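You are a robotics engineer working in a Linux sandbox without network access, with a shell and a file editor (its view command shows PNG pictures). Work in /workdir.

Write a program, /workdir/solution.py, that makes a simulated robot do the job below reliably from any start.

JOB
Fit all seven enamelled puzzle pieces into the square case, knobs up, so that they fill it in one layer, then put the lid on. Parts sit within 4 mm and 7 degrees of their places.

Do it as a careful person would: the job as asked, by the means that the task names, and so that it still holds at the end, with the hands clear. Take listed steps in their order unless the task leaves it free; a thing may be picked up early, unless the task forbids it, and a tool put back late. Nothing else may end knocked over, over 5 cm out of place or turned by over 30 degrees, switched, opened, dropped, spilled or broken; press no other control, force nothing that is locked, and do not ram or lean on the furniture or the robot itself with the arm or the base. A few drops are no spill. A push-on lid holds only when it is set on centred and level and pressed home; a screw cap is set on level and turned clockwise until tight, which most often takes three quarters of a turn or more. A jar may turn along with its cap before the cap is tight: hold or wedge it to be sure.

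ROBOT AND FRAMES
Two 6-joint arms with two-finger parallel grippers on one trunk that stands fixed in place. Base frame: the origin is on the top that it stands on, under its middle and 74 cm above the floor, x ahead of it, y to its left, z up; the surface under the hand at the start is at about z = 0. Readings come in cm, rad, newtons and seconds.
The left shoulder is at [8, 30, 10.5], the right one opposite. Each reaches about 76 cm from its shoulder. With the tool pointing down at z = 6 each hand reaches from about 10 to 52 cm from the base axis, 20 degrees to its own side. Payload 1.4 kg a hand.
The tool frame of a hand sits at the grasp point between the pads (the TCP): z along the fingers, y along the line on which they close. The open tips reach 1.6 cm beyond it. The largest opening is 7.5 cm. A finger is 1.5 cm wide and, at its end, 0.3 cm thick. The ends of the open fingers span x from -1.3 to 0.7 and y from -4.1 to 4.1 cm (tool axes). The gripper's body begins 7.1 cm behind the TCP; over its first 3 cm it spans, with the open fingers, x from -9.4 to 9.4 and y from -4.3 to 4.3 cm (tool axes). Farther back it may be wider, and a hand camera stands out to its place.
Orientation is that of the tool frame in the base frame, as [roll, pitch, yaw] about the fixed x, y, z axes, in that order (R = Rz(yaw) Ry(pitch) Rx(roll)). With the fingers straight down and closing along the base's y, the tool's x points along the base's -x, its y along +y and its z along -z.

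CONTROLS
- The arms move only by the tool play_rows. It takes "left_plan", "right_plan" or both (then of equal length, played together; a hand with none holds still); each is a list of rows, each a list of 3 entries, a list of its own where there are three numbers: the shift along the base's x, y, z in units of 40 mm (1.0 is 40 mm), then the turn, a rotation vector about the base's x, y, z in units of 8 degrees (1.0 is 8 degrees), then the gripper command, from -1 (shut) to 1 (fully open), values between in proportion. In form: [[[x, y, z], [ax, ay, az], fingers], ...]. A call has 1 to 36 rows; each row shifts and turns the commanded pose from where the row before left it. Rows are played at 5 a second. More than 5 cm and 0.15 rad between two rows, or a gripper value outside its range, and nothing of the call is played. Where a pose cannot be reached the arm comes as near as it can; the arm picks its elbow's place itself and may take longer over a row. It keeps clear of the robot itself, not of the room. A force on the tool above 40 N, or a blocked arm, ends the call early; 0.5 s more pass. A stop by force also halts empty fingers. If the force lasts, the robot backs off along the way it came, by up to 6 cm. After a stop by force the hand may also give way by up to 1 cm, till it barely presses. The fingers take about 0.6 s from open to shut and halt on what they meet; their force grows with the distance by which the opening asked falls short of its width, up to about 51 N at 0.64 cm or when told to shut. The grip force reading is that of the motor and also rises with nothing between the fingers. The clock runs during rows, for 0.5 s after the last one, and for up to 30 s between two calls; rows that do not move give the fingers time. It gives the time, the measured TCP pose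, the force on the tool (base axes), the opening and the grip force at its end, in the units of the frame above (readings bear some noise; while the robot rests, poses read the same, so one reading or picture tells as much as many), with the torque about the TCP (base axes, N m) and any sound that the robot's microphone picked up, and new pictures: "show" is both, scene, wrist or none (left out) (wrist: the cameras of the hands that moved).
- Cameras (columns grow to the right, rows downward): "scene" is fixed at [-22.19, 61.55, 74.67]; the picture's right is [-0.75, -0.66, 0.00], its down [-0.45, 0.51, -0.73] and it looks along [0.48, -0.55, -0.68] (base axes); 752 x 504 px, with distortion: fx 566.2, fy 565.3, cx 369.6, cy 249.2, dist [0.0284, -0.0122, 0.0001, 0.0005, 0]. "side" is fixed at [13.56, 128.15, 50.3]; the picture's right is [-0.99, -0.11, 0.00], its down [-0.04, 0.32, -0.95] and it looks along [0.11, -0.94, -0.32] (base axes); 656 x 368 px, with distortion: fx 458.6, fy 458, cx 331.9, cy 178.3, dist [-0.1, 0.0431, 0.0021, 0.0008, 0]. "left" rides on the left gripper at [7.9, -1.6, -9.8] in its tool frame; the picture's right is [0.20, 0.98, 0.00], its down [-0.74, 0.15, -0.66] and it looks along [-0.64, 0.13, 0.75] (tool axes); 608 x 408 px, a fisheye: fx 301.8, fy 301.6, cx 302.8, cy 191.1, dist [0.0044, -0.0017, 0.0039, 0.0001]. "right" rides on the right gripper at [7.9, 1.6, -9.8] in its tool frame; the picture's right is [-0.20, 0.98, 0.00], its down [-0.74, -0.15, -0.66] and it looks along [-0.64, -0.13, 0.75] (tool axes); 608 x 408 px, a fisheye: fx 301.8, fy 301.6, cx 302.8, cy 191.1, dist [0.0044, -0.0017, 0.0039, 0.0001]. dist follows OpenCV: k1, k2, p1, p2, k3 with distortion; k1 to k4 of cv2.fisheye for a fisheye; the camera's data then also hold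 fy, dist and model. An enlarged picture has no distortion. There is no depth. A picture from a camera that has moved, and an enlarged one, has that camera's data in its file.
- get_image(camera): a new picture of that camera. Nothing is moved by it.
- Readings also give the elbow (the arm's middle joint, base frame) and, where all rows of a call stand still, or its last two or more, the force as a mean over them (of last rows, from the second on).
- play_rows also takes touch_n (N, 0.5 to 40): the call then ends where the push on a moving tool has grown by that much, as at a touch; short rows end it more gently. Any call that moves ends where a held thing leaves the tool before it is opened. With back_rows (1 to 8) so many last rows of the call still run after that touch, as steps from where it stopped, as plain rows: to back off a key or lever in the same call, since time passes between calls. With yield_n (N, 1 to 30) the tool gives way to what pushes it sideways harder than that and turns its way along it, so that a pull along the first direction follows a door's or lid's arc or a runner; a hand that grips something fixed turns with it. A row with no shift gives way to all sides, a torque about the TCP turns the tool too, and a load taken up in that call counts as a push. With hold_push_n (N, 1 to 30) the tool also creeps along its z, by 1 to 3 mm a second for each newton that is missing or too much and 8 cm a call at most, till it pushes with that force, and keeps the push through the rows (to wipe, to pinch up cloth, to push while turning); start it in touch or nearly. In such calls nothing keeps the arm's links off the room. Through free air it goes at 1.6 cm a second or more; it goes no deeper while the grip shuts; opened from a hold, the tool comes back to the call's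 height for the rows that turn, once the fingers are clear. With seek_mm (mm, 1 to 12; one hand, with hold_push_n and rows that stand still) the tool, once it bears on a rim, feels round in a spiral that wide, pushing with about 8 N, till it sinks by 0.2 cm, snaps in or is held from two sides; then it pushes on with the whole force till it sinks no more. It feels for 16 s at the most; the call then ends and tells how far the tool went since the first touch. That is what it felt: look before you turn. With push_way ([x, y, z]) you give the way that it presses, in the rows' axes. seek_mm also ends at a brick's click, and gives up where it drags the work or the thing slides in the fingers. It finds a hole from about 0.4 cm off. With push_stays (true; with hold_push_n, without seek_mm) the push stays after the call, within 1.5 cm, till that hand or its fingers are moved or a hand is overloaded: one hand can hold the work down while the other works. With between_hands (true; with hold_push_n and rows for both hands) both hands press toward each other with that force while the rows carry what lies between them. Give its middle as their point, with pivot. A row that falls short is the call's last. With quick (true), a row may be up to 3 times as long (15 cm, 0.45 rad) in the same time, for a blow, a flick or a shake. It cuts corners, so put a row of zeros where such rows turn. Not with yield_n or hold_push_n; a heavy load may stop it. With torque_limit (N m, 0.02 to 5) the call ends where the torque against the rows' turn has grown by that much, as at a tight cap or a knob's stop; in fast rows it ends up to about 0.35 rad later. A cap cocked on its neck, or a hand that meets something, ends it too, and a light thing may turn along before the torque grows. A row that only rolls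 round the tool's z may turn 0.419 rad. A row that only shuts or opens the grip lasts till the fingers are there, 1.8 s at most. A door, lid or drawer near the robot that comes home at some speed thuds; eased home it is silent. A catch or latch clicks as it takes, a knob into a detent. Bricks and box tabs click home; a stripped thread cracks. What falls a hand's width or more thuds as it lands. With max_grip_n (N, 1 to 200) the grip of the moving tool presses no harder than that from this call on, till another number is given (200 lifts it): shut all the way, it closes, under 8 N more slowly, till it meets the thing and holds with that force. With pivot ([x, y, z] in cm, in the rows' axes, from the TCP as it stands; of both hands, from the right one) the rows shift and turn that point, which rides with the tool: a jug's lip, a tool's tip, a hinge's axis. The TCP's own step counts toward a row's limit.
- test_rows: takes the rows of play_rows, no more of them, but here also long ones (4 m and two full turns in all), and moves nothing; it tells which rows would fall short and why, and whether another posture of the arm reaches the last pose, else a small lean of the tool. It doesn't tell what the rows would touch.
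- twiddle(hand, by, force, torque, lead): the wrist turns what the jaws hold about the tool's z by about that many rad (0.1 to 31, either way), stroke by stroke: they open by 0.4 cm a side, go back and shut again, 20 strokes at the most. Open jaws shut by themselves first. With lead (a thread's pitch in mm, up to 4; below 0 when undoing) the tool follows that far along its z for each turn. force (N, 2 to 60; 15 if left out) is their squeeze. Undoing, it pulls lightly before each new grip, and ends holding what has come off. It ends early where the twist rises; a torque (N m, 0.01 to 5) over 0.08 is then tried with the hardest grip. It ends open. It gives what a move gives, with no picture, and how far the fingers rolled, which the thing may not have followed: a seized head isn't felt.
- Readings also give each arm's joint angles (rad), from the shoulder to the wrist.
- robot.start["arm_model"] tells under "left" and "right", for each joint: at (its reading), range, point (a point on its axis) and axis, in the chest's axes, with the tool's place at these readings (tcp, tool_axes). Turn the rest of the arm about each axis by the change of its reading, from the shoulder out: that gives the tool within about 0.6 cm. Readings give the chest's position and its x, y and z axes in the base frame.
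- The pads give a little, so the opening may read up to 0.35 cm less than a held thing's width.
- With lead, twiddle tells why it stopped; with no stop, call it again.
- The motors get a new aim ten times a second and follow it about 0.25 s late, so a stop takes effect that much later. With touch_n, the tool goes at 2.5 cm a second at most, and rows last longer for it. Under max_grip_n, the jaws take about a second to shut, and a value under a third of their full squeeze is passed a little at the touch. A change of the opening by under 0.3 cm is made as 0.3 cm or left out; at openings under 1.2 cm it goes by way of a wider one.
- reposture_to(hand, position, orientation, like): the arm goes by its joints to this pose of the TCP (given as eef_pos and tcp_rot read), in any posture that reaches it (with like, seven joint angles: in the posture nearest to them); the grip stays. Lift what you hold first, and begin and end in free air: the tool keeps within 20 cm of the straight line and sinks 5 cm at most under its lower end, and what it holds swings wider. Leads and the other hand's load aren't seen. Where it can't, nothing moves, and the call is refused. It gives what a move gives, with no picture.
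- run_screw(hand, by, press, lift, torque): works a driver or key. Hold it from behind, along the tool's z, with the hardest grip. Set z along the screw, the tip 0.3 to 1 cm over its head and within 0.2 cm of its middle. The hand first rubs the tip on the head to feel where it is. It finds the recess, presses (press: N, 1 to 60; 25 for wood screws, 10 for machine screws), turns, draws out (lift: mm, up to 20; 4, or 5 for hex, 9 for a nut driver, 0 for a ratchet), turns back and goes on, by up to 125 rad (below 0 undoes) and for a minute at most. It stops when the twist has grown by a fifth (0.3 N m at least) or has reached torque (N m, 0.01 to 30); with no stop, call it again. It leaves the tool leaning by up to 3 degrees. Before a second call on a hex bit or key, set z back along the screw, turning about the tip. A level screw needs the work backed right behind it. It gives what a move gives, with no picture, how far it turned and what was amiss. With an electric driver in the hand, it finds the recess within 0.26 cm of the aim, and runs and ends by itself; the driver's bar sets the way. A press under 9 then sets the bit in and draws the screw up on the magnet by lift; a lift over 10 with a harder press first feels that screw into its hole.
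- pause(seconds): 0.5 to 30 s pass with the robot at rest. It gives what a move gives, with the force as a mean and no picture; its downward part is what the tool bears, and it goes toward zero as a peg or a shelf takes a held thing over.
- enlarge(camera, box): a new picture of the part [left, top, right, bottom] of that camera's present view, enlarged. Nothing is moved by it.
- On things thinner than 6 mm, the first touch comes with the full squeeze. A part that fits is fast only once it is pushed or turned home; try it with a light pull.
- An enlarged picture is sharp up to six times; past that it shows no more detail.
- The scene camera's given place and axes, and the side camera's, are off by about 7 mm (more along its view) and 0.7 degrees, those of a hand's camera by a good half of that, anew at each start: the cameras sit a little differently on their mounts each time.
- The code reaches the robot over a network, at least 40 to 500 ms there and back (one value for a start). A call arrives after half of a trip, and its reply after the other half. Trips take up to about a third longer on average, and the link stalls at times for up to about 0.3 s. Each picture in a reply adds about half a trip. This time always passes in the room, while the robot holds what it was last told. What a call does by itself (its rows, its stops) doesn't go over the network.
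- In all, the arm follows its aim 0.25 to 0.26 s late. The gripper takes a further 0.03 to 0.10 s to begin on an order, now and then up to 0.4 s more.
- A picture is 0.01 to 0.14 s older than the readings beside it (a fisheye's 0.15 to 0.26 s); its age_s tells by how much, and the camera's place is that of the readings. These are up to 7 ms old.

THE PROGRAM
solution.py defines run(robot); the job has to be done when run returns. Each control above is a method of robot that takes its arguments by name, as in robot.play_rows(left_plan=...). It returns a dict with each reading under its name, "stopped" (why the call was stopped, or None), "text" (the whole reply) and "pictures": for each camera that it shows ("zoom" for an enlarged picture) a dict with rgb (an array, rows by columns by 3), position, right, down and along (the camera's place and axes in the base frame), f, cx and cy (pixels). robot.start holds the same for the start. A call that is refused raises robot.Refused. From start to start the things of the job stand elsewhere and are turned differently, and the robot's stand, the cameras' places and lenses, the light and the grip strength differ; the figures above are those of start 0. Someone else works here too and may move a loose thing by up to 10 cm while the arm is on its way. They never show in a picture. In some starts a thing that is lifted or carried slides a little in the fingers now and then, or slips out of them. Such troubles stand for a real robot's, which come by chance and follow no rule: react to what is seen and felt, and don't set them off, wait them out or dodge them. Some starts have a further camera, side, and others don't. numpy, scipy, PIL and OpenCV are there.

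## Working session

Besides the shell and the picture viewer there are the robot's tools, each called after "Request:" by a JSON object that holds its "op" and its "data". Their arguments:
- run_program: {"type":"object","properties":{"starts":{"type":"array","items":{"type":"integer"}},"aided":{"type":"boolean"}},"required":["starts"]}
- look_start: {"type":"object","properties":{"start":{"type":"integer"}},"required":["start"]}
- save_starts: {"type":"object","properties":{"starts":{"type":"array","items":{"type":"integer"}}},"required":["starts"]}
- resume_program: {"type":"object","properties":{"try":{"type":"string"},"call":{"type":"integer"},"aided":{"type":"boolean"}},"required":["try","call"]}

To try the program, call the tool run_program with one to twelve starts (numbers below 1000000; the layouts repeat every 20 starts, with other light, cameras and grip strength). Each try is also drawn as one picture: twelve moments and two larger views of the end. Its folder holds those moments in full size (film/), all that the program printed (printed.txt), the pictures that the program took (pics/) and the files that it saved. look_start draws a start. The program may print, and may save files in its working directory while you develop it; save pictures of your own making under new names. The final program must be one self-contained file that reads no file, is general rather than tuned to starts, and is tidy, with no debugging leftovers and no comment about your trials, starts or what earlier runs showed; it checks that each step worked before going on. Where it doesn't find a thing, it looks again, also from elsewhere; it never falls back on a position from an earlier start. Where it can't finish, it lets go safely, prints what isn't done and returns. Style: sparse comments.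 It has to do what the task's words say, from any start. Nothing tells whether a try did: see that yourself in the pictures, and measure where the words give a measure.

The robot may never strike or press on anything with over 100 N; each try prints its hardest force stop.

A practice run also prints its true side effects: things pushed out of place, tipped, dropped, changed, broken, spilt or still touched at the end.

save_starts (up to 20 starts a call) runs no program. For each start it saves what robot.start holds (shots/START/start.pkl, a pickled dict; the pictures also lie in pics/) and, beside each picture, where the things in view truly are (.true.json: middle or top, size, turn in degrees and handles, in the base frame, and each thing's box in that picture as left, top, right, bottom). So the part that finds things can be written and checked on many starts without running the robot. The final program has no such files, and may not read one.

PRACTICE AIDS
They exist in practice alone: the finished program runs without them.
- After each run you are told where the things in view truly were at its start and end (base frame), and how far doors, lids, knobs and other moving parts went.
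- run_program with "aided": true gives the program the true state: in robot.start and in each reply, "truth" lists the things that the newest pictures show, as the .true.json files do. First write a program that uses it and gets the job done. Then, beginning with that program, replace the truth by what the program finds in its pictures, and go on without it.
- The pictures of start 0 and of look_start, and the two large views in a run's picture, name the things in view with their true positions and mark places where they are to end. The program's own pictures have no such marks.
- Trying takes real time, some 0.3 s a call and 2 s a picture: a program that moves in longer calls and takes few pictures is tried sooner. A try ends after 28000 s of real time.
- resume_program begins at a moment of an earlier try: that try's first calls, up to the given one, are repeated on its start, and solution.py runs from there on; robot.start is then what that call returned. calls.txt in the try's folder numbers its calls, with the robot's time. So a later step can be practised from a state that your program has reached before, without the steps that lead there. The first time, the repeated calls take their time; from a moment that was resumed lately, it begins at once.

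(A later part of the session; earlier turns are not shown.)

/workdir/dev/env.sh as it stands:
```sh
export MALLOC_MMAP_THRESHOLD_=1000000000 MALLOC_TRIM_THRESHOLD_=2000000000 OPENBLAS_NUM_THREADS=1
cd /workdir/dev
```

```bash
cd /workdir/dev; cat src/f_plan.py debug.py lib.py ed.py sumry.py
```

```text
# ---------------------------------------------------------------- planning

SLOTS = [(model, flat(x, y, PIECE_TOP, np.radians(yaw))) for model, x, y, yaw in (
    (LARGE, 4.218, 0, 90), (LARGE, 0, 4.218, 180), (MEDIUM, -5.091, -5.091, 135), (SLANTED, 1.8, -5.4, 0),
    (SMALL, -5.709, 3.6, -90), (SQUARE, -3.6, 0, 0), (SMALL, 0, -2.109, 0))]
# The first pieces go close to the walls, which leaves the play to the last ones.
SPREAD = 1.02

# A grasp is a turn about the knob and a lean about the line on which the fingers close.
TURNS, LEANS = np.radians(list(itertools.product(range(0, 360, 10), (-14, -7, 0, 7, 14, 21, 28, 35)))).T
KNOB_FRAMES = pose(np.outer(1.0 + 0.3 * np.abs(LEANS), UP), np.outer(TURNS, UP))
LEANED = spin(LEANS, 1) @ DOWN @ pose([0.2, 0, -0.9])
GRASPS = KNOB_FRAMES @ LEANED
LEAN_COST = (LEANS / 0.5) ** 4 + 0.3 * (LEANS / 0.5) ** 2
REGRASP_COST = 2.0
OPENING = 1.8
POSTS = np.array([(6, 30), (6, -30), (0, 0)])
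BODY = at_height(np.array(list(itertools.product((-9.4, -4.7, 0, 4.7, 9.4), (-4.3, 0, 4.3)))), -7.1)

Plan = namedtuple("Plan", "cost arm thing grasp")


def grasp_poses(T):
    """Hand poses for all grasps: first square to the knob, then with the fingers closing level."""
    frames = T @ KNOB_FRAMES
    skew = np.array([0 * TURNS, -np.arctan2(frames[:, 2, 1], frames[:, 2, 2])])
    return frames @ pose(np.abs(skew)[..., None] * UP) @ spin(skew, 0) @ LEANED, skew


def strain(arm, H, lift, margin=0.05):
    """How near its limits the arm is at the hand poses and lift cm above them; inf where it cannot go."""
    room = np.minimum(*(joint_room(inverse(arm.name, lifted(H, up)) - arm.offsets) for up in (0, lift)))
    body = apply(H, BODY[[0, 2, 6, 8, 12, 14]])[..., None, :2]
    free = norm(body - POSTS, axis=-1).min((-1, -2)) > 6 + 20 * margin
    return np.where(free & (room > margin), ((0.3 - room).clip(0) / 0.25) ** 2, np.inf)


def clear(H, width, solids):
    """Whether the hand keeps off the solids and the boards."""
    fingers = [np.linspace(c[:4], c[4:8], 3).reshape(-1, 3) for c in finger_corners(width)]
    fingers += [np.linspace(c[4:8], c[8:], 7).reshape(-1, 3) for c in finger_corners(width)]
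    points = apply(H, np.concatenate(fingers + [BODY]))
    return points[:, 2].min() > 1.2 and all(outside(planes, points).min() > 0.15 for planes in solids)


def variants(model, T):
    return T @ spin(np.arange(model.symmetry) * 2 * np.pi / model.symmetry)


def pick_costs(arm, thing):
    H, skew = grasp_poses(thing.pose)
    cost = strain(arm, H, 1.5) + LEAN_COST + 6 * skew ** 2
    if thing.model.symmetry < 4:
        cost += 0.35 * np.cos(TURNS) ** 2
    for failed_arm, failed in thing.failed:
        if failed_arm is arm:
            cost += np.exp(4 * (np.cos(TURNS - TURNS[failed[1]]) - 1)) * np.where(LEANS == LEANS[failed[1]], 1.2, 0.7)
    return cost


def place_costs(arm, model, goals):
    return strain(arm, goals[:, None] @ GRASPS, 3.0 if model is LID else 2.4)


def direct_cost(arms, thing, goal):
    goals = variants(thing.model, goal)
    return min((pick_costs(arm, thing).min(0) + place_costs(arm, thing.model, goals)).min() for arm in arms)


def choose_pattern(world, arms):
    """The slots in the case's frame, in the quarter turn of the pattern that is easiest on the arms."""
    def cost(slots):
        table = np.array([[min(direct_cost(arms, thing, world.case.pose @ T), 2 * REGRASP_COST) if thing.model is model else 99
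                           for thing in world.pieces] for model, T in slots])
        return table[linear_sum_assignment(table)].sum()

    return min(([(model, spin(k * np.pi / 2) @ T) for model, T in SLOTS] for k in range(4)), key=cost)


def staging(world, arms, thing, goal):
    """Level poses for the thing on free parts of the table, and the cost of going on from each to the goal."""
    model, near = thing.model, (thing.pose[:3, 3] + goal[:3, 3] + [20, 0, 0]) / 3
    points = np.array(list(itertools.product(range(16, 47, 3), range(-30, 31, 3), [FLOOR + model.thickness])))
    room = np.min([norm(points[:, None, :2] - POSTS, axis=-1).min(1) - 9]
                  + [outside(column(apply(other.pose, other.model.corners)[:, :2]), points)
                     for other in world.things if other is not thing and other.pose is not None], 0)
    badness = 0.02 * norm(points - near, axis=1) + 3 * (model.radius + 1.5 - room).clip(0)
    best = badness.argsort()[:36]
    yaws = np.arange(0, 2 * np.pi / model.symmetry - 0.01, np.pi / 6)
    spots = pose(points[best, None], np.outer(yaws, UP)).reshape(-1, 4, 4)
    onward = np.min([(place_costs(arm, model, spots) + place_costs(arm, model, variants(model, goal)).min(0) + LEAN_COST).min(1)
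                     for arm in arms], 0)
    return spots, onward.clip(max=20) + badness[best].repeat(len(yaws))


def cheapest(world, arm, thing, goals, extra):
    """The best plan of this arm that takes the thing to one of the goals and touches nothing else."""
    total = (place_costs(arm, thing.model, goals) + np.reshape(extra, (-1, 1)))[:, None] + pick_costs(arm, thing)
    picks, solids = grasp_poses(thing.pose)[0], world.solids(thing)
    fixed = world.solids(*world.loose(), world.lid)
    width = 2 * thing.model.knob_radius + OPENING
    for i, *grasp in zip(*np.unravel_index(total.argsort(None)[:400], total.shape)):
        grasp = tuple(grasp)
        if np.isinf(total[i][grasp]):
            break
        if clear(picks[grasp], width, solids) and clear(goals[i] @ GRASPS[grasp[1]], width - 0.6, fixed):
            return Plan(total[i][grasp], arm, thing, grasp)
    return Plan(np.inf, arm, thing, None)


def plan_pick(world, arms, things, goal):
    """Plans a grasp that brings one of the things to the goal or, where none serves both ends, to a better place."""
    plans = [cheapest(world, arm, thing, variants(thing.model, goal), 0) for arm in arms for thing in things]
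    if min(plan.cost for plan in plans) > REGRASP_COST:
        for thing in things:
            spots, onward = staging(world, arms, thing, goal)
            plans += [cheapest(world, arm, thing, spots, REGRASP_COST + onward) for arm in arms]
    best = min(plans, key=lambda plan: plan.cost)
    if np.isinf(best.cost):
        world.doubt(best.thing)
        raise Setback(f"no arm can take the {best.thing.model.name}")
    return best


def play_round(model, places, seated):
    """The least gap between the piece, at each of the places in the case, and the walls or the seated pieces."""
    corners = apply(places, at_height(model.outline, 0))
    gap = CASE_INNER - np.abs(corners[..., :2]).max((-1, -2))
    for other in seated:
        theirs = apply(other.place, at_height(other.model.outline, 0))
        apart = [(points @ shape.footprint[:, :3].T + shape.footprint[:, 3]).min(-2).max(-1)
                 for shape, points in ((other.model, apply(inv(other.place), corners)), (model, apply(inv(places), theirs)))]
        gap = np.minimum(gap, np.maximum(*apart))
    return gap


def roomiest(model, place, seated, enough, span):
    """The place within span cm that has enough play, or the most, and lies nearest; and that play."""
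    shifts = grid(span, 0.02).reshape(-1, 3)
    places = pose(shifts) @ place
    gap = play_round(model, places, seated)
    best = (gap.clip(max=enough) - 0.1 * norm(shifts, axis=1)).argmax()
    return places[best], gap[best]


def offset_from(model, slot, place):
    """Shift and turn of the place from the slot."""
    return np.abs(min((unpose(inv(T) @ place) for T in variants(model, slot)), key=lambda d: abs(d[5])))

import pickle, time
class _Debug:
    job=None; log=[]; lines=[]; t=0; calls=0; setbacks=0; on=False
    def begin(s,robot): s.robot=robot; s.on=True; s.log=[]; s.lines=[]; s.t0=time.time(); s.setbacks=0
    def fmt(s,a):
        if isinstance(a,(float,np.floating)): return '%.2f'%a
        if isinstance(a,np.ndarray): return '['+' '.join('%.2f'%v for v in a.ravel())+']'
        return str(a)
    def note(s,*a): s.lines.append('%6.1f p%d '%(s.t,len(s.log)-1)+' '.join(s.fmt(v) for v in a))
    def reply(s,arm,r):
        s.t=r['time']; arm.force=np.array(r[arm.name+'_force'])
        if r['stopped'] or 'reach' in r['text']: s.note('TEXT',r['stopped'],[l for l in r['text'].split('\n') if 'reach' in l])
    def picture(s,eye,data):
        if data is None: return
        d=dict(data); d['rgb']=cv2.imencode('.png',data['rgb'])[1]
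        s.log.append(dict(eye=eye.name,data=d,camera=eye.camera.copy(),solids=list(eye.solids),q=getattr(eye,'q',None),width=getattr(eye,'width',None),hand=getattr(eye,'hand',None),t=s.t,
            things=[(t.model.name,t.pose,t.sure,t.place) for t in s.job.world.things] if s.job else None,errors=s.job.world.errors.copy() if s.job else None))
    def truth(s,arm,goal):
        tr=s.robot.get_image(camera='scene').get('truth') if 'truth' in s.robot.start else None
        if not tr: return
        c=[t for t in tr if 'case' in t['name']]; l=[t for t in tr if 'enamelled lid' in t['name']]
        if c and l: s.note('TRUTH lid-case',np.array(l[0]['centre'])-c[0]['centre']-[0,0,3.25],(l[0]['yaw']-c[0]['yaw']+45)%90-45,l[0]['tilt'],'believed',step(s.job.case.pose@goal,s.job.lid.pose)*[1,1,1,57,57,57])
    def setback(s,e):
        s.note('SETBACK',e); s.setbacks+=1
        if s.setbacks>MAXSET: raise RuntimeError('too many setbacks')
    def end(s):
        s.note('END real %.0f s'%(time.time()-s.t0),'errors',(s.job.world.errors.reshape(6,6)*np.array([[57.3]*6,[57.3]*6,[1,1,1,57.3,57.3,57.3]]*2)))
        open('notes.txt','w').write('\n'.join(s.lines)+'\n'); pickle.dump(s.log,open('log.pkl','wb'))
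        print('real %.0f s, %d pictures, %d setbacks'%(time.time()-s.t0,len(s.log),s.setbacks))
DEBUG=_Debug(); MAXSET=14
import glob,pickle,time,sys
_src=''.join(open(f).read() for f in sorted(glob.glob('/workdir/dev/src/*.py')))
_src+=open('/workdir/dev/debug.py').read()
open('/tmp/all.py','w').write(_src)
exec(compile(_src,'/tmp/all.py','exec'))
np.set_printoptions(precision=2,suppress=True,linewidth=170)
NAME={'large triangle':LARGE,'medium triangle':MEDIUM,'small triangle':SMALL,'square block':SQUARE,'slanted block':SLANTED,'enamelled lid':LID,'square case':CASE}
def campose(p):
    T=np.eye(4); T[:3,:3]=Rotation.from_matrix(np.array([p['right'],p['down'],p['along']]).T).as_matrix(); T[:3,3]=p['position']; return T
def tcp(r,side): return pose(r[side+'_eef_pos'],Rotation.from_euler('xyz',r[side+'_tcp_rot']).as_rotvec())
def truth_pose(t):
    m=NAME[t['name']]; T=flat(*t['centre'],np.radians(t['yaw']))
    if m is CASE: return T@pose([0,0,-1.4])
    if m is LID: return T@pose([0,0,.35])
    c=(m.outline.min(0)+m.outline.max(0))/2
    return T@pose([-c[0],-c[1],-.1])
def draw(pic,items,scale=1):
    im=cv2.resize(pic.data['rgb'],None,fx=scale,fy=scale,interpolation=cv2.INTER_CUBIC).copy()
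    for m,T,col in items:
        O=at_height(m.outline,LEDGE if m is CASE else 0); O=np.concatenate([np.linspace(a,b,8) for a,b in zip(O,np.roll(O,-1,0))])
        cv2.polylines(im,[np.round(((pic.project(apply(T,O))+.5)*scale-.5)*16).astype(np.int32)],True,col,1,cv2.LINE_AA,4)
    return im
def montage(ims,cols,f='/tmp/m.png',size=None):
    size=size or ims[0].shape[1::-1]; ims=[cv2.resize(i,size,interpolation=cv2.INTER_AREA) for i in ims]
    while len(ims)%cols: ims.append(ims[0]*0)
    cv2.imwrite(f,np.vstack([np.hstack(ims[i:i+cols]) for i in range(0,len(ims),cols)])[...,::-1])
class FakeEye:
    def __init__(s,camera,solids=(),name='left'): s.camera,s.solids,s.name=camera,list(solids),name
MODEL={m.name:m for m in NAME.values()}
def loadlog(run): return pickle.load(open(glob.glob(f'/workdir/runs/{run}*/log.pkl')[0],'rb'))
def logpic(l):
    d=dict(l['data']); d['rgb']=cv2.imdecode(d['rgb'],1); return Picture(d,FakeEye(l['camera'],l['solids'],l['eye']))
def show(run,idx,cols=3,size=(500,336)):
    L=loadlog(run); ims=[]
    for i in idx:
        l=L[i]; p=logpic(l); im=draw(p,[(MODEL[n],T,(0,255,0) if sure else (255,0,255)) for n,T,sure,pl in l['things'] if T is not None])
        if l['hand'] is not None:
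            for c in finger_corners(l['width']):
                for uv in p.project(apply(l['hand'],c[:8])): cv2.circle(im,tuple(uv.round().astype(int).clip(-999,2000)),2,(0,255,255),-1)
        k=min(size[0]/im.shape[1],size[1]/im.shape[0]); im=cv2.resize(im,None,fx=k,fy=k,interpolation=cv2.INTER_AREA)
        o=np.zeros((size[1],size[0],3),np.uint8); o[:im.shape[0],:im.shape[1]]=im[:size[1],:size[0]]; cv2.putText(o,str(i),(4,16),0,.6,(255,255,0),2); ims.append(o)
    montage(ims,cols)
def sub(f,a,b,n=1):
    s=open('/workdir/dev/src/'+f).read(); assert s.count(a)>=1,(f,a); open('/workdir/dev/src/'+f,'w').write(s.replace(a,b,n))
def between(f,a,b,new):
    s=open('/workdir/dev/src/'+f).read(); i=s.index(a); j=s.index(b,i) if b else len(s); open('/workdir/dev/src/'+f,'w').write(s[:i]+new+s[j:])
import sys,glob,re
for pat in sys.argv[1:]:
  for d in sorted(glob.glob(f'/workdir/runs/{pat}*')):
    try: L=open(d+'/notes.txt').read().split('\n')
    except OSError: print(d,'no notes'); continue
    c=lambda k: sum(k in l for l in L)
    print('==',d.split('/')[-1],'t',L[-2][:12],'plans',c(' plan '),'inserts',c(' insert '),'setdown',c(' set down '),'blocked',c('BLOCKED'))
    for l in L:
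        if any(k in l for k in ('SETBACK','BLOCKED','TEXT','set down')): print('    ',l[:170])
```

```bash
cd /workdir/dev; cat src/g_task.py
```

```text
# ----------------------------------------------------------------- the job

# Joint angles of the left arm; those of the right are their mirror image.
PARKED = np.array([0, -0.4, 0.9, 1.4, 0, 0])
SURVEY = np.array([(0.3, -0.1, 1.7, 1.3, -0.9, -1.4), (0.1, -0.4, 1.5, 1.4, 0, -1.2), (-0.3, -0.1, 1.7, 1.1, 0.9, 1.9),
                   (-0.7, -0.45, 1.6, 1.4, -0.1, -1.9), (-0.1, -0.2, 1.3, 1.4, 0, -1.5), (0, -0.3, 1.5, 1.4, 0, 0),
                   (0, 0.3, 1.3, 1.4, -0.5, -1.6), (-0.3, 0.4, 1.2, 1.4, 0.6, 1.7)])
# How far a thing may shift and turn in the fingers, along the hand's axes: when it slides, and otherwise.
SLIDING, STEADY = (0.5, 0.1, 0.5, 0.015, 0.1, 0.1), (0.1, 0.1, 0.1, 0.01, 0.015, 0.015)


class Watcher:
    """Finds the things and keeps their poses up to date."""

    def __init__(self, robot):
        self.world = World()
        self.case, self.lid = self.world.case, self.world.lid
        self.arms = [Arm(robot, side, self.world, slice(18 * i, 18 * i + 18)) for i, side in enumerate(SHOULDER)]
        self.fixed = [Eye(robot, name) for name in ("scene", "side") if name in robot.start["pictures"]]
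        self.active = self.slots = None

    def use(self, arm):
        """Folds the other arm up, out of the way."""
        for other in self.arms:
            parked = PARKED * MIRROR[other.name]
            if other is not arm and np.abs(other.q - parked).max() > 0.1:
                other.travel(parked)
        self.active = arm

    def inside(self, thing):
        return self.world.seated() if thing is self.case else []

    def locate(self, picture, thing, T):
        inside = self.inside(thing)
        parts = alone(thing.model) + [(piece.model, piece.place) for piece in inside]
        return locate(picture, parts, Guess(T), self.world.solids(thing, *inside))

    def track(self, picture, thing, partly=False):
        """Measures a thing anew where it is expected; False if it is not seen there."""
        found = self.locate(picture, thing, thing.pose)
        DEBUG.note("track", thing.model.name, found.good, found.quality, found.matched)  #D
        seen = found.good or partly and found.quality > 0.45 and self.world.expects(picture.eye, thing, found)
        if seen:
            self.world.absorb(picture.eye, thing, found)
        return seen

    def register(self, eye, model, found):
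        """Books a fit to the known thing that it shows, or else to a missing one. The far cameras only give leads."""
        if eye in self.fixed:
            ray = found.pose[:3, 3] - eye.camera[:3, 3]
            found.pose = pose(ray * (model.thickness + FLOOR / 2 - found.pose[2, 3]) / ray[2]) @ found.pose

        def distance(thing):
            return np.inf if thing.pose is None else norm(step(thing.pose, found.pose)[:3])

        kin = [thing for thing in self.world.things if thing.model is model]
        DEBUG.note("found", eye.name, model.name, found.quality, found.pose[:3, 3], [t.sure for t in kin])  #D
        for thing in sorted(kin, key=lambda thing: (not thing.sure, distance(thing))):
            if thing.pose is not None and not self.inside(thing):
                found.turn_to(model, thing.pose)
            if eye in self.fixed:
                if not thing.sure and not thing.lead:
                    thing.pose, thing.lead = found.pose, True
                if distance(thing) < 4:
                    return
            elif thing.place is not None or thing is eye.held:
                if distance(thing) < 1.3:
                    return
            elif not thing.sure or distance(thing) < 1.5 or self.world.expects(eye, thing, found):
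                return self.world.absorb(eye, thing, found)

    def examine_frame(self, eye, T):
        close = eye.zoom(T[:3, 3] + 2 * UP, 13)
        found = self.locate(close, self.lid, lifted(T, 3.2))
        if found.good:
            return self.register(eye, LID, found)
        turns = variants(CASE, T) if self.inside(self.case) else [T]
        found = max((self.locate(close, self.case, turned) for turned in turns), key=lambda f: (f.good, f.matched))
        if found.good:
            self.register(eye, CASE, found)

    def search(self, eye):
        """Looks for missing things in all that the eye sees from where it is."""
        picture = eye.look()
        for thing in self.world.others(*self.world.seated(), eye.held) if eye in self.arms else []:
            if picture.shows(apply(thing.pose, thing.model.corners)).mean() > 0.7:
                self.track(picture, thing)
        for lead in Overview(picture).frames([thing.hull() for thing in self.world.others()]):
            if not (self.case.sure and self.lid.sure):
                self.examine_frame(eye, eye.camera @ lead)
        known = [thing.hull() for thing in self.world.others(self.case)] + (self.case.solids() if self.case.sure else [])
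        for lead in Overview(picture).blobs(known):
            spot = (eye.camera @ lead)[:3, 3]
            taken = any(outside(thing.hull(), spot) < 0.3 for thing in self.world.others(self.case))
            if not taken and not all(piece.sure for piece in self.world.pieces):
                for model, found in identify(eye.zoom(spot, 8), spot, (LARGE, MEDIUM, SMALL, SQUARE, SLANTED)):
                    self.register(eye, model, found)

    def from_above(self, thing, count):
        """Takes a camera over the thing from one side after another, with a held thing out of its view."""
        arms = [arm for arm in self.arms if arm.held] or self.arms
        aside = arms[0].held.model.radius + 3 if arms[0].held else 0
        H = flat(*thing.pose[:2, 3], 10, 0) @ pose(turn=np.outer(TURNS, UP)) @ pose([0, aside, 2]) @ LEANED
        costs = {arm: strain(arm, H, 0) + LEAN_COST + 0.5 * (arm is not self.active) for arm in arms}
        for _ in range(count):
            arm = min(arms, key=lambda arm: costs[arm].min())
            best = costs[arm].argmin()
            if np.isinf(costs[arm][best]):
                return
            for cost in costs.values():
                cost += 2 * np.exp(2 * (np.cos(TURNS - TURNS[best]) - 1))
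            self.use(arm)
            if not arm.held:
                arm.fingers = 1.0
            arm.hover(H[best])
            yield arm

    def follow_leads(self):
        """Looks closely where missing things were last seen, also on top of other things."""
        for thing in self.world.things:
            if not thing.lead:
                continue
            thing.lead, (x, y) = False, thing.pose[:2, 3]
            for arm in self.from_above(thing, 3):
                self.search(arm)
                for height in () if thing is self.case else (0.8, 3.3):
                    spot = np.array([x, y, height + thing.model.thickness])
                    if not thing.sure:
                        for model, found in identify(arm.zoom(spot, thing.model.radius + 4), spot, [thing.model], 5):
                            self.register(arm, model, found)
                if thing.sure:
                    break

    def survey(self):
        """Looks over the table from more and more places until every thing is found."""
        self.follow_leads()
        for i, posture in enumerate(SURVEY):
            if self.world.missing() and i in ((0, 4) if self.slots else (3, 6)):
                self.use(self.active if self.active.held else None)
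                for eye in self.fixed:
                    self.search(eye)
                self.follow_leads()
            for arm in sorted(self.arms, key=lambda arm: (bool(arm.held), arm is not self.active)):
                if not self.world.missing() and (self.slots or i > 1):
                    return
                self.use(arm)
                arm.travel(posture * MIRROR[arm.name])
                self.search(arm)
        for piece in self.world.seated() if not self.case.sure else []:
            self.world.doubt(piece)
        if self.world.missing():
            raise Setback("not found: " + ", ".join(thing.model.name for thing in self.world.missing()))

    def measure_case(self, picture, partly=False):
        if not self.track(picture, self.case, partly):
            self.world.doubt(self.case)
            raise Setback("the case is not seen where it stood")
        return picture

    def measure_seated(self, picture, piece):
        """1 if the piece is seen lying in its slot, -1 if not, 0 if the picture shows too little of it."""
        model, solids, slot = piece.model, self.world.solids(piece), self.slots[piece.slot][1]
        if picture.shows(apply(piece.pose, model.points[model.telling]), solids).mean() < 0.6:
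            return 0
        free = fit(picture, alone(model), Guess(piece.pose, (0.5, 0.5, 0.7, 0.15, 0.15, 0.1)), solids)
        level = fit(picture, alone(model), Guess(piece.pose, (1, 1, 0.002, 0.0005, 0.0005, 0.1)), solids)
        rise = np.abs(apply(inv(piece.pose) @ free.pose, at_height(model.outline, 0))[:, 2]).max()
        off = offset_from(model, slot, inv(self.case.pose) @ level.pose)
        DEBUG.note("seated", model.name, free.good, free.quality, (inv(self.case.pose) @ level.pose - slot)[:2, 3], off[5] * 57, "rise", rise)  #D
        if not free.good or rise > 0.6 or norm(off[:2]) > 0.4 or off[5] > 0.1:
            return -1
        self.world.seat(piece, piece.slot, level.pose)
        return 1

    def inspect(self, votes, needed):
        """Looks at seated pieces from above until the views agree; those not seen in their slots have to be found anew."""
        def open_cases():
            return [piece for piece in votes if -3 < votes[piece] < needed]

        for arm in self.from_above(self.case, 5 if open_cases() else 0):
            picture = self.measure_case(arm.zoom(self.case.pose[:3, 3], CASE.radius))
            for piece in open_cases():
                votes[piece] += self.measure_seated(picture, piece)
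            if not open_cases():
                break
        for piece in votes:
            if votes[piece] < 1:
                self.world.doubt(piece)
        if self.world.missing():
            raise Setback(f"the {self.world.missing()[0].model.name} is not seen in its slot")

    def check_seated(self, arm, *newest):
        """Measures the case and the pieces in it; looks closer at any that seem out of place."""
        picture = self.measure_case(arm.look())
        votes = {piece: self.measure_seated(picture, piece) for piece in self.world.seated()}
        self.inspect({piece: vote for piece, vote in votes.items() if vote < 0 or piece in newest}, 1)

    def measure_hold(self, arm):
        """Measures how the held thing sits in the fingers; False if the picture does not show it."""
        thing = arm.held
        picture = arm.zoom(thing.pose[:3, 3], thing.model.radius + 0.5)
        found = locate(picture, alone(thing.model), Guess(thing.pose, SLIDING, arm.hand))
        DEBUG.note("hold", found.good, found.quality, found.matched, step(inv(arm.hand) @ thing.pose, inv(arm.hand) @ found.pose) * [1, 1, 1, 57, 57, 57], apply(inv(arm.hand) @ found.pose, UP[None]))  #D
        if found.good:
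            miss, steady = unpose(inv(thing.pose) @ found.pose), Guess(thing.pose, STEADY, arm.hand).info
            blend = np.linalg.solve(found.info + steady, found.info @ miss)
            arm.carry(thing, found.pose if miss @ steady @ blend > 12 else thing.pose @ pose(blend[:3], blend[3:]))
        return found.good


class Job(Watcher):
    def __init__(self, robot):
        super().__init__(robot)
        self.deliveries = self.surveys = 0
        self.inspected = self.closed = False

    def pick(self, plan):
        arm, thing = plan.arm, plan.thing
        model, planned = thing.model, thing.pose

        def above(height):
            return pose(height * thing.pose[:3, 2]) @ grasp_poses(thing.pose)[0][plan.grasp]

        self.use(arm)
        arm.fingers = (2 * model.knob_radius + OPENING) / 3.75 - 1
        arm.travel(arm.joints_for(above(5.5)))
        for height in (model.top + 0.5, None):
            if not self.track(arm.zoom(thing.pose[:3, 3], model.radius + 1), thing):
                thing.failed.append((arm, plan.grasp))
                self.world.doubt(thing)
                raise Setback(f"the {model.name} is not seen where it lay")
            if norm(step(planned, thing.pose) * [1, 1, 1, 10, 10, 6]) > 1.5:
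                return
            if height:
                arm.steer(above(height), 0.2, 2)
        thing.failed.append((arm, plan.grasp))
        arm.steer(above(model.top + 0.3), 0.15, 2)
        for height in (1.2, 0.5, 0):
            arm.steer(above(height), 0, 1)
        arm.steer(above(0), 0.1, 2)
        arm.open_to(0)
        DEBUG.note("gripped", arm.width, step(arm.hand, above(0)))  #D
        arm.carry(thing, arm.hand @ inv(GRASPS[plan.grasp[1]]))
        self.deliveries = 0
        arm.rise(2.2)
        self.measure_hold(arm)

    def hand_for(self, arm, place):
        """The hand pose that puts the held thing at a place in the case's frame."""
        return self.case.pose @ place @ inv(arm.hold)

    def off(self, thing, place):
        """How far the thing's corners are from where they would be at the place, in the case's axes."""
        corners = at_height(thing.model.outline, 0)
        return apply(inv(self.case.pose) @ thing.pose, corners) - apply(place, corners)

    def align(self, arm, place, tolerance):
        """Steers by sight until the held thing hangs at the place."""
        for _ in range(3):
            arm.steer(self.hand_for(arm, place), 0.11, 3)
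            seen = self.measure_hold(arm)
            if arm.held is not self.lid:
                self.measure_case(arm.look(), partly=True)
            off = norm(self.off(arm.held, place) * [1, 1, 0.3], axis=1).max()
            DEBUG.note("align", self.off(arm.held, place).mean(0), off)  #D
            if seen and off < tolerance:
                break
        if not seen:
            raise Setback(f"the {arm.held.model.name} is not seen in the fingers")

    def release(self, arm):
        arm.ease()
        thing, arm.held = arm.held, None
        self.world.anchor(thing, thing.pose)
        arm.open_to(2 * thing.model.knob_radius + 1.2)

    def insert(self, arm, slot, goal):
        piece, model, depth = arm.held, arm.held.model, RIM - FLOOR
        toward_camera = unit((goal @ inv(arm.hold))[:3, 0] * [1, 1, 0])
        arm.hover(self.hand_for(arm, pose(3 * toward_camera) @ flat(0, 0, PIECE_TOP + 4.6, yaw_of(goal))))
        self.check_seated(arm)
        seated = self.world.seated()
        final = roomiest(model, pose(goal[:3, 3] * [SPREAD - 1, SPREAD - 1, 0]) @ goal, seated, 0.03, 0.12)[0]
        entry, play = roomiest(model, final, seated, 0.25, 0.4)
        DEBUG.note("insert", model.name, (final - goal)[:2, 3], (entry - goal)[:2, 3], play)  #D
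        if play < 0.02 and self.deliveries > 2:
            worst = min(seated, key=lambda other: play_round(model, goal, [other]))
            self.world.doubt(worst)
            raise Setback(f"the {worst.model.name} leaves no room")
        # The camera judges depth least well, so later attempts aim a little nearer to it or farther from it.
        entry = pose(toward_camera * (0, 0, 0.15, -0.15)[self.deliveries - 1]) @ entry
        arm.travel(arm.joints_for(self.hand_for(arm, lifted(entry, depth + 1.1))))
        self.align(arm, lifted(entry, depth + 1.1), 0.3)
        free = arm.lower(self.hand_for(arm, lifted(entry, depth + 0.4))) < 0.3
        if free:
            arm.steer(self.hand_for(arm, lifted(entry, depth + 0.35)), 0.1, 3)
            free = arm.lower(self.hand_for(arm, lifted(entry, 0.9))) < 0.3
        self.world.nudged(self.case)
        if free:
            arm.steer(self.hand_for(arm, lifted(final, 0.8)), 0.15, 1)
            arm.lower(self.hand_for(arm, lifted(final, -0.6)), 0.5)
        self.measure_hold(arm)
        DEBUG.note("down", free, self.off(piece, final)[:, 2], self.off(piece, final).mean(0))  #D
        if self.off(piece, final)[:, 2].max() > 0.9:
            arm.rise(depth + 1.3 - self.off(piece, final)[:, 2].mean())
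            raise Setback(f"the {model.name} does not go into its slot")
        self.release(arm)
        self.world.seat(piece, slot, piece.pose)
        arm.rise()
        self.check_seated(arm, piece)

    def set_down(self, arm, goal):
        """Stands the held thing on a free spot, board or table, from which it can be taken to the goal."""
        thing = arm.held
        spots, onward = staging(self.world, self.arms, thing, goal)
        H = spots @ inv(arm.hold)
        H = H[(strain(arm, H, 1, 0).clip(max=30) + onward).argmin()]
        DEBUG.note("set down", thing.model.name, H[:3, 3])  #D
        arm.travel(arm.joints_for(lifted(H, 1.0)))
        arm.lower(lifted(H, -1.5), 0.5)
        self.release(arm)
        arm.rise()
        if not self.track(arm.zoom(thing.pose[:3, 3], thing.model.radius + 1), thing):
            self.world.doubt(thing)

    def lid_is_home(self, goal):
        off = self.off(self.lid, goal)
        DEBUG.note("lid", off[:, 2], off.mean(0))  #D
        return off[:, 2].max() < 0.5 and norm(off.mean(0)[:2]) < 1

    def put_lid_on(self, arm, goal):
        """The held lid hides the case, so the case is measured from either side of it first."""
        hover = lifted(goal, 3.2)
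        aside = unit(self.hand_for(arm, hover)[:3, 1] * [1, 1, 0])
        aside *= np.sign(aside @ (arm.hand - self.case.pose)[:3, 3])
        for distance in (14, 9, -9):
            arm.hover(pose(distance * aside) @ self.hand_for(arm, hover))
            self.measure_hold(arm)
            self.measure_case(arm.look(), partly=distance < 14)
        arm.hover(self.hand_for(arm, hover))
        for shift in np.r_[np.zeros((1, 2)), circle(0.3, 6)[[0, 3, 1, 4, 2, 5]]]:
            aim = pose([*shift, 0]) @ goal
            self.align(arm, lifted(aim, 1.5), 0.2)
            DEBUG.truth(arm, goal)  #D
            arm.lower(self.hand_for(arm, lifted(aim, -0.8)), 1.5)
            self.measure_hold(arm)
            DEBUG.truth(arm, goal)  #D
            if self.lid_is_home(goal):
                break
            DEBUG.note("BLOCKED lid")  #D
            arm.rise(1.4)
        else:
            raise Setback("the lid does not go down over the case's lip")
        self.release(arm)
        arm.rise()
        if not self.track(arm.look(), self.lid):
            self.world.doubt(self.lid)
        self.closed = self.lid.sure and self.lid_is_home(goal)
        DEBUG.truth(arm, goal)  #D

    def destination(self, thing):
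        """The slot of a piece, and its place or the lid's in the case's frame."""
        if thing is self.lid:
            return None, pose(LID_TOP * UP)
        taken = [piece.slot for piece in self.world.pieces]
        return next((i, place) for i, (model, place) in enumerate(self.slots) if model is thing.model and i not in taken)

    def fetch(self):
        """Picks the next thing, or else what lies in its way."""
        loose = self.world.loose()
        first = min(loose, key=lambda piece: self.destination(piece)[0], default=self.lid)
        things = self.world.lying_on(self.case)[:1] or [thing for thing in loose + [self.lid] if thing.model is first.model]
        things = [thing for thing in things if not self.world.lying_on(thing)] or self.world.lying_on(things[0])[:1]
        plan = plan_pick(self.world, self.arms, things, self.case.pose @ self.destination(things[0])[1])
        DEBUG.note("plan", plan.thing.model.name, plan.arm.name, plan.cost, plan.grasp[0], np.degrees([TURNS[plan.grasp[1]], LEANS[plan.grasp[1]]]), plan.thing.pose[:3, 3])  #D
        self.pick(plan)

    def deliver(self, arm):
        """Takes the held thing to the case or, where the hold or the case does not allow that, sets it down."""
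        self.use(arm)
        thing = arm.held
        slot, place = self.destination(thing)
        places = variants(thing.model, place)
        costs = strain(arm, self.hand_for(arm, places), 2.4, -0.01)
        ready = not self.world.lying_on(self.case, thing) and (thing is not self.lid or self.inspected)
        firm = abs(apply(arm.hold, UP[None])[0, 0] + 0.2) < thing.model.knob_radius
        self.deliveries += 1
        if not (ready and firm) or np.isinf(costs.min()) or self.deliveries > 4:
            self.set_down(arm, self.case.pose @ place)
        elif thing is self.lid:
            self.put_lid_on(arm, places[costs.argmin()])
        else:
            self.inspected = False
            self.insert(arm, slot, places[costs.argmin()])

    def advance(self):
        """Does the next thing that is still to be done."""
        if self.world.missing():
            self.surveys += 1
            self.survey()
        self.surveys = 0
        self.slots = self.slots or choose_pattern(self.world, self.arms)
        holding = [arm for arm in self.arms if arm.held]
        if holding:
            self.deliver(holding[0])
        elif self.world.loose() or self.inspected or self.world.lying_on(self.case):
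            self.fetch()
        else:
            self.inspect(dict.fromkeys(self.world.pieces, 0), 2)
            self.inspected = True

    def withdraw(self):
        for arm in self.arms:
            if arm.held:
                self.set_down(arm, arm.held.pose)
        self.use(None)

    def attempt(self, action):
        try:
            action()
        except Setback as setback:
            print(f"Setback: {setback}.")
            DEBUG.setback(setback)  #D
            return False
        return True

    def work(self):
        for _ in range(100):
            self.attempt(self.advance)
            if self.closed or self.surveys > 2:
                break
        if not any(self.attempt(self.withdraw) for _ in range(4)):
            print("Not done: the hands could not be withdrawn.")
        for piece in self.world.loose():
            print(f"Not done: a {piece.model.name} is not in its place.")
        print("Done: all pieces are in the case and the lid is on." if self.closed else "Not done: the lid is not on.")


def run(robot):
    DEBUG.begin(robot)  #D
    job = Job(robot)  #D
    DEBUG.job = job  #D
    try:  #D
        job.work()  #D
    finally:  #D
        DEBUG.end()  #D
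    Job(robot).work()  #F
```

```bash
. /workdir/dev/env.sh; cat t_cv.py; python sumry.py 023_start227 023_start211; cat t_case.py | head -40; cat t_hold.py t_seat.py t_ident.py
```

```text
from lib import *
def casepic(run,i,h=0.08):
    L=loadlog(run); l=L[i]; p=logpic(l); th=[(MODEL[n],T,s,pl) for n,T,s,pl in l['things']]
    sol=[s@inv(T) for m,T,su,pl in th[1:] if su and pl is None for s in m.solids]
    parts=alone(CASE)+[(m,pl) for m,T,s,pl in th if pl is not None]
    f=locate(p,parts,Guess(th[0][1]),sol); T=f.pose
    sol+=[s@inv(T@pl) for m,pl in parts[1:] for s in m.solids]
    pts,tan,sh,w,vis=CASE.contours(p,T,h,sol); im=cv2.resize((255*(p.data['rgb']/255.)**.6).astype(np.uint8),None,fx=2,fy=2,interpolation=cv2.INTER_CUBIC)
    for uv,s,ww,v in zip(p.project(apply(T,pts)),sh,w,vis):
        if v: cv2.circle(im,tuple((uv*2+.5).round().astype(int)),2,((0,255,0) if norm(s)<h else (0,255,255)) if ww>.3 else (255,0,255),-1)
    cv2.putText(im,'%s %d q%.2f %s'%(run[-3:],i,f.quality,f.good),(4,26),0,.9,(255,255,0),2); return im
if __name__=='__main__': montage([casepic('023_start227',103)[:450,200:1000],casepic('023_start212',40)[:450,200:1000],casepic('023_start227',101)[:450,200:1000],casepic('022_start208',38)[:450,200:1000]],2)
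== 023_start227 t  790.1 p165  plans 12 inserts 11 setdown 2 blocked 0
      168.9 p37 SETBACK the case is not seen where it stood
      216.8 p51 SETBACK the case is not seen where it stood
      263.8 p63 SETBACK the case is not seen where it stood
      312.7 p75 SETBACK the case is not seen where it stood
      342.2 p84 set down large triangle [19.14 3.18 4.25]
      390.9 p91 SETBACK the case is not seen where it stood
      439.2 p103 SETBACK the case is not seen where it stood
      479.2 p115 SETBACK the case is not seen where it stood
      528.8 p127 SETBACK the case is not seen where it stood
      565.1 p136 set down large triangle [45.92 15.35 4.68]
      782.0 p165 TEXT None ["left hand out of reach, approached as far as the arm can: row 1 (row 1: the arm would meet the robot's body; short by 0.5 cm and 0.0 rad)"]
      782.0 p165 SETBACK the left arm was stopped: out of reach
      783.9 p165 TEXT None ["left hand out of reach, approached as far as the arm can: row 4 (row 4: the arm would meet the robot's body; short by 0.4 cm and 0.122 rad)"]
      783.9 p165 SETBACK the left arm was stopped: out of reach
      785.2 p165 TEXT None ["left hand out of reach, approached as far as the arm can: row 1 (row 1: the arm would meet the robot's body; short by 0.4 cm and 0.122 rad)"]
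      785.2 p165 SETBACK the left arm was stopped: out of reach
      786.4 p165 TEXT None ["left hand out of reach, approached as far as the arm can: row 1 (row 1: the arm would meet the robot's body; short by 0.4 cm and 0.122 rad)"]
      786.4 p165 SETBACK the left arm was stopped: out of reach
      787.6 p165 TEXT None ["left hand out of reach, approached as far as the arm can: row 1 (row 1: the arm would meet the robot's body; short by 0.5 cm and 0.122 rad)"]
      787.6 p165 SETBACK the left arm was stopped: out of reach
      788.8 p165 TEXT None ["left hand out of reach, approached as far as the arm can: row 1 (row 1: the arm would meet the robot's body; short by 0.4 cm and 0.122 rad)"]
      788.8 p165 SETBACK the left arm was stopped: out of reach
      790.1 p165 TEXT None ["left hand out of reach, approached as far as the arm can: row 1 (row 1: the arm would meet the robot's body; short by 0.4 cm and 0.122 rad)"]
      790.1 p165 SETBACK the left arm was stopped: out of reach
== 023_start211 t  552.6 p87 E plans 10 inserts 7 setdown 1 blocked 0
      186.9 p29 TEXT None ['right hand out of reach, approached as far as the arm can: row 13 (row 13: joint 4 at its end (1 is at the shoulder); short by 0.8 cm and 0.052 rad
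      186.9 p29 SETBACK the right arm was stopped: out of reach
      359.1 p56 set down square [34.28 -0.06 4.93]
from lib import *
rng=np.random.default_rng(0); R=[]
for run in ('006_start23','006_start14'):
    for i,l in enumerate(pickle.load(open(f'../runs/{run}/log.pkl','rb'))):
        if l['tag'][0]!='square case' or 'dist' in l['pic']: continue
        t=[t for t in l['truth'] if t['name']==l['tag'][0]][0]; m=CASE
        tool=tcp(l['read'],l['side'])
        pic=Picture(l['pic'],campose(l['pic']),[solid(apply(tool,c)) for c in finger_corners(l['read'][l['side']+'_width'])])
        T=truth_pose(t); F=fit(pic,[(m,np.eye(4))],T,coarsest=.32); F=fit(pic,[(m,np.eye(4))],F.pose,coarsest=.32)
        E=[unpose(inv(F.pose)@fit(pic,[(m,np.eye(4))],F.pose@pose(rng.normal(size=3)*.4,rng.normal(size=3)*.04),coarsest=.32).pose) for k in range(3)]
        P,_,S,w,v=m.contours(pic,F.pose,.04,[]); im=pic.data['rgb'].copy()
        for uv,ww,vv in zip(pic.project(apply(F.pose,P)),w,v): cv2.circle(im,tuple(uv.round().astype(int)),2,(0,255,0) if ww>.3 else (255,0,255) if vv else (90,90,255),-1)
        R.append((F.quality,np.abs(E)[:,:3].max(),im,(m.feature(cv2.GaussianBlur(pic.data['rgb'].astype(np.float32),(0,0),1))*2+80).clip(0,255).astype(np.uint8).repeat(3,2)))
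        pic.blurred={}
R.sort(key=lambda r:r[0]); print(np.array([r[:2] for r in R]).T)
montage([r[2] for r in R[:8]]+[r[3] for r in R[:4]],4,size=(380,380))
from bench import *
HS=(0.5,0.1,0.5,0.015,0.1,0.1); last=None
for c in cases():
    if c['kind']!='hold': continue
    p=logpic(c['l']); H=c['l']['hand']; key=c['run'],c['seq']; mount=inv(H)@p.pose
    first=not(last and last[0]==key); T=c['T'] if first else p.pose@last[1]
    f=locate(p,alone(c['m']),Guess(T,HS,H)); d=step(inv(H)@T@pose(UP),inv(H)@f.pose@pose(UP))*[1,1,1,57,57,57]
    if f.good: last=key,inv(p.pose)@f.pose
    if first or norm(d*[1,1,1,.07,.07,.07])>.2 or not f.good: print('F' if first else '    ',c['run'][-3:],c['i'],c['model'][:5],'%.2f'%f.quality,f.good,d, (inv(H)@f.pose@pose(UP))[:3,3])
from bench import *
R=collections.defaultdict(list)
for c in cases():
    if c['kind']!='seated' or c['run']=='021_start201' and c['i']>126: continue
    p=logpic(c['l']); m=c['m']
    vis=p.shows(apply(c['T'],m.points[m.telling]),c['solids']).mean()
    f=fit(p,alone(m),Guess(c['T'],(0.5,0.5,0.7,0.15,0.15,0.1)),c['solids'])
    z=apply(inv(c['T'])@f.pose,at_height(m.outline,0))[:,2]
    R[m.name].append([vis,f.good,f.quality,z.mean(),np.abs(z).max(),tilt_of(inv(c['T'])@f.pose)*57])
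for k,a in R.items():
    a=np.array(a,float)
    for lo,hi in((0,.3),(.3,.6),(.6,.8),(.8,1.1)):
        b=a[(a[:,0]>=lo)&(a[:,0]<hi)]
        g=b[b[:,1]>0]
        if len(b): print('%-16s vis %.1f n%3d good %.2f'%(k,lo,len(b),b[:,1].mean()),*(('q',np.percentile(g[:,2],[10,50]),'dz',np.percentile(g[:,3],[0,10,50,90,100]),'max',np.percentile(g[:,4],[50,90,100]),'tilt',np.percentile(g[:,5],[50,90,100])) if len(g) else ()))
from lib import *
tot=collections=None
import collections
R=collections.Counter()
REACH=float(sys.argv[1]) or None
for run in sys.argv[2:]:
    L=loadlog(run); notes=open(glob.glob(f'/workdir/runs/{run}*/notes.txt')[0]).read().split('\n')
    last=int([l for l in notes if ' plan ' in l][0].split()[1][1:])
    TH=[(MODEL[n],T) for n,T,s,pl in L[last+1]['things']]
    for i in range(last+1):
        l=L[i]
        if l['data'].get('model')=='fisheye' or 'dist' in l['data'] and np.any(l['data']['dist']):
            ov=logpic(l); B=[(ov.pose@b) for b in Overview(ov).blobs([])]; continue
        p=logpic(l); d=l['data']; ray=p.pose[:3,:3]@np.r_[(p.size/2-[d['cx'],d['cy']])/d['f'],1]; spot=p.pose[:3,3]+ray*(2.2-p.pose[2,3])/ray[2]
        sp=[(p.pose@inv(ov.pose)@b)[:3,3] for b in B]; s2=min(sp,key=lambda b:norm(b-spot),default=spot)
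        if norm(s2-spot)<6: spot=s2
        m,T=min(TH,key=lambda t:norm(t[1][:2,3]-spot[:2])); dist=norm(T[:2,3]-spot[:2])
        if m in (CASE,LID) or dist>6: continue
        old=[n for n in notes if f' p{i} found' in n]
        t=time.time(); r=identify(p,spot,(LARGE,MEDIUM,SMALL,SQUARE,SLANTED),REACH)
        print(run[-3:],i,l['eye'],'%-9s %.1f'%(m.name[:9],dist),'tilt %2.0f'%(tilt_of(T)*57),'old',old[0].split('found')[1].split('[')[0][6:].strip() if old else '-','| new',[(a.name[:6],round(f.quality,2),round(norm(step(T,f.pose)[:3]),1)) for a,f in r],'%.1fs'%(time.time()-t))
```

```bash
. /workdir/dev/env.sh; python t_cv.py; cat bench.py mkbench.py
```

```text
from lib import *
import collections
def cases(f='/tmp/b1.pkl'):
    for c in pickle.load(open(f,'rb')):
        c['m']=MODEL[c['model']]; c['solids']=[s@inv(T) for n,T in c['others'] for s in MODEL[n].solids]; yield c
def evaluate(C,fitter=None):
    R=collections.defaultdict(list); last=None
    for c in C:
        if c['kind']=='seated' and c['run']=='021_start201' and c['i']>126: continue
        p=logpic(c['l']); f=fit(p,alone(c['m']),c['T'],c['solids'])
        if c['kind']=='hold':
            h=inv(p.pose)@f.pose; key=c['run'],c['seq']
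            d=unpose(inv(last[1])@h) if last and last[0]==key and f.good else np.full(6,np.nan)
            if f.good: last=key,h
        else: d=unpose(inv(c['T'])@f.pose) if f.good else np.full(6,np.nan)
        R[c['kind'],c['model']].append([f.good,f.quality,d[2],norm(d[:3]),norm(d[3:5])*57])
    for k in sorted(R):
        a=np.array(R[k],float); print('%-7s %-16s n%3d good %.2f q %.2f dz %5.2f'%(*k,len(a),a[:,0].mean(),np.median(a[:,1]),np.nanmedian(a[:,2])),'shift',np.nanpercentile(a[:,3],[50,90]),'tilt',np.nanpercentile(a[:,4],[50,90]))
if __name__=='__main__': evaluate(cases())
def view(c,f,h=None,size=400):
    p=logpic(c['l']); m=c['m']; T=f.pose; sp=2*(m.radius+.3)/size
    g=grid(m.radius+.3,sp); im=sample(p.data['rgb'],p.project(apply(T,g.reshape(-1,3))).reshape(len(g),-1,2)).copy()
    h=h or (0.04 if .8*p.pixel_size(T[:3,3])<=.04 else .08 if .8*p.pixel_size(T[:3,3])<=.08 else .16)
    pts,tan,sh,w,vis=m.contours(p,T,h,c['solids']); vis=p.shows(apply(T,pts),c['solids']+[m.solids[1]@inv(T)],.03+h)
    for q,s,ww,v in zip(pts,sh,w,vis):
        cv2.circle(im,tuple(((q[:2]-g[0,0,:2])/sp).round().astype(int)),2,((0,255,0) if norm(s)<h else (0,255,255)) if ww>.3 else (255,0,255) if v else (90,90,90),-1)
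    cv2.putText(im,'%s %d q%.2f %s h%.2f'%(c['run'][-3:],c['i'],f.quality,f.good,h),(4,16),0,.55,(255,255,0),2); return cv2.resize(im,(size,size))
from lib import *
import re
out=[]
for run in sys.argv[2:]:
  for d in sorted(glob.glob(f'/workdir/runs/{run}*')):
    L=pickle.load(open(d+'/log.pkl','rb')); name=d.split('/')[-1]; seq=0; seen=set()
    for line in open(d+'/notes.txt'):
        w=line.split()
        if len(w)<4 or not w[1].startswith('p'): continue
        i=int(w[1][1:]); l=L[i]; th=[(MODEL[n],T,s,pl) for n,T,s,pl in l['things']]
        def others(k): return [(th[j][0].name,th[j][1]) for j in range(9) if j!=k and th[j][2]]
        if w[2]=='gripped': seq+=1
        if w[2]=='hold':
            k=min((j for j in range(9) if th[j][1] is not None and j),key=lambda j:norm((th[j][1]-l['hand'])[:3,3]))
            out.append(dict(kind='hold',run=name,i=i,seq=seq,model=th[k][0].name,T=th[k][1],others=[],l=l))
        if w[2]=='track' and w[3]!='case' and 'dist' not in l['data'] or w[2]=='track' and w[3]!='case' and l['data'].get('model')!='fisheye':
            p=logpic(l); ks=[j for j in range(1,9) if th[j][1] is not None and th[j][0].name.startswith(w[3])]
            k=min(ks,key=lambda j:norm(p.project(th[j][1][:3,3])-p.size/2))
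            out.append(dict(kind='loose',run=name,i=i,seq=seq,model=th[k][0].name,T=th[k][1],others=others(k),l=l))
        if w[2]=='seated' and i not in seen and i+1<len(L):
            seen.add(i); p=logpic(l); parts=alone(CASE)+[(m,pl) for m,T,s,pl in th if pl is not None]
            C=fit(p,parts,th[0][1]).pose
            th=[(m,C if m is CASE else C@pl if pl is not None else T,s,pl) for m,T,s,pl in th]
            for k in range(2,9):
                if th[k][3] is not None: out.append(dict(kind='seated',run=name,i=i,seq=seq,model=th[k][0].name,T=th[k][1],others=others(k),l=l))
pickle.dump(out,open(sys.argv[1],'wb')); import collections; print(collections.Counter((c['kind'],c['model']) for c in out))
```

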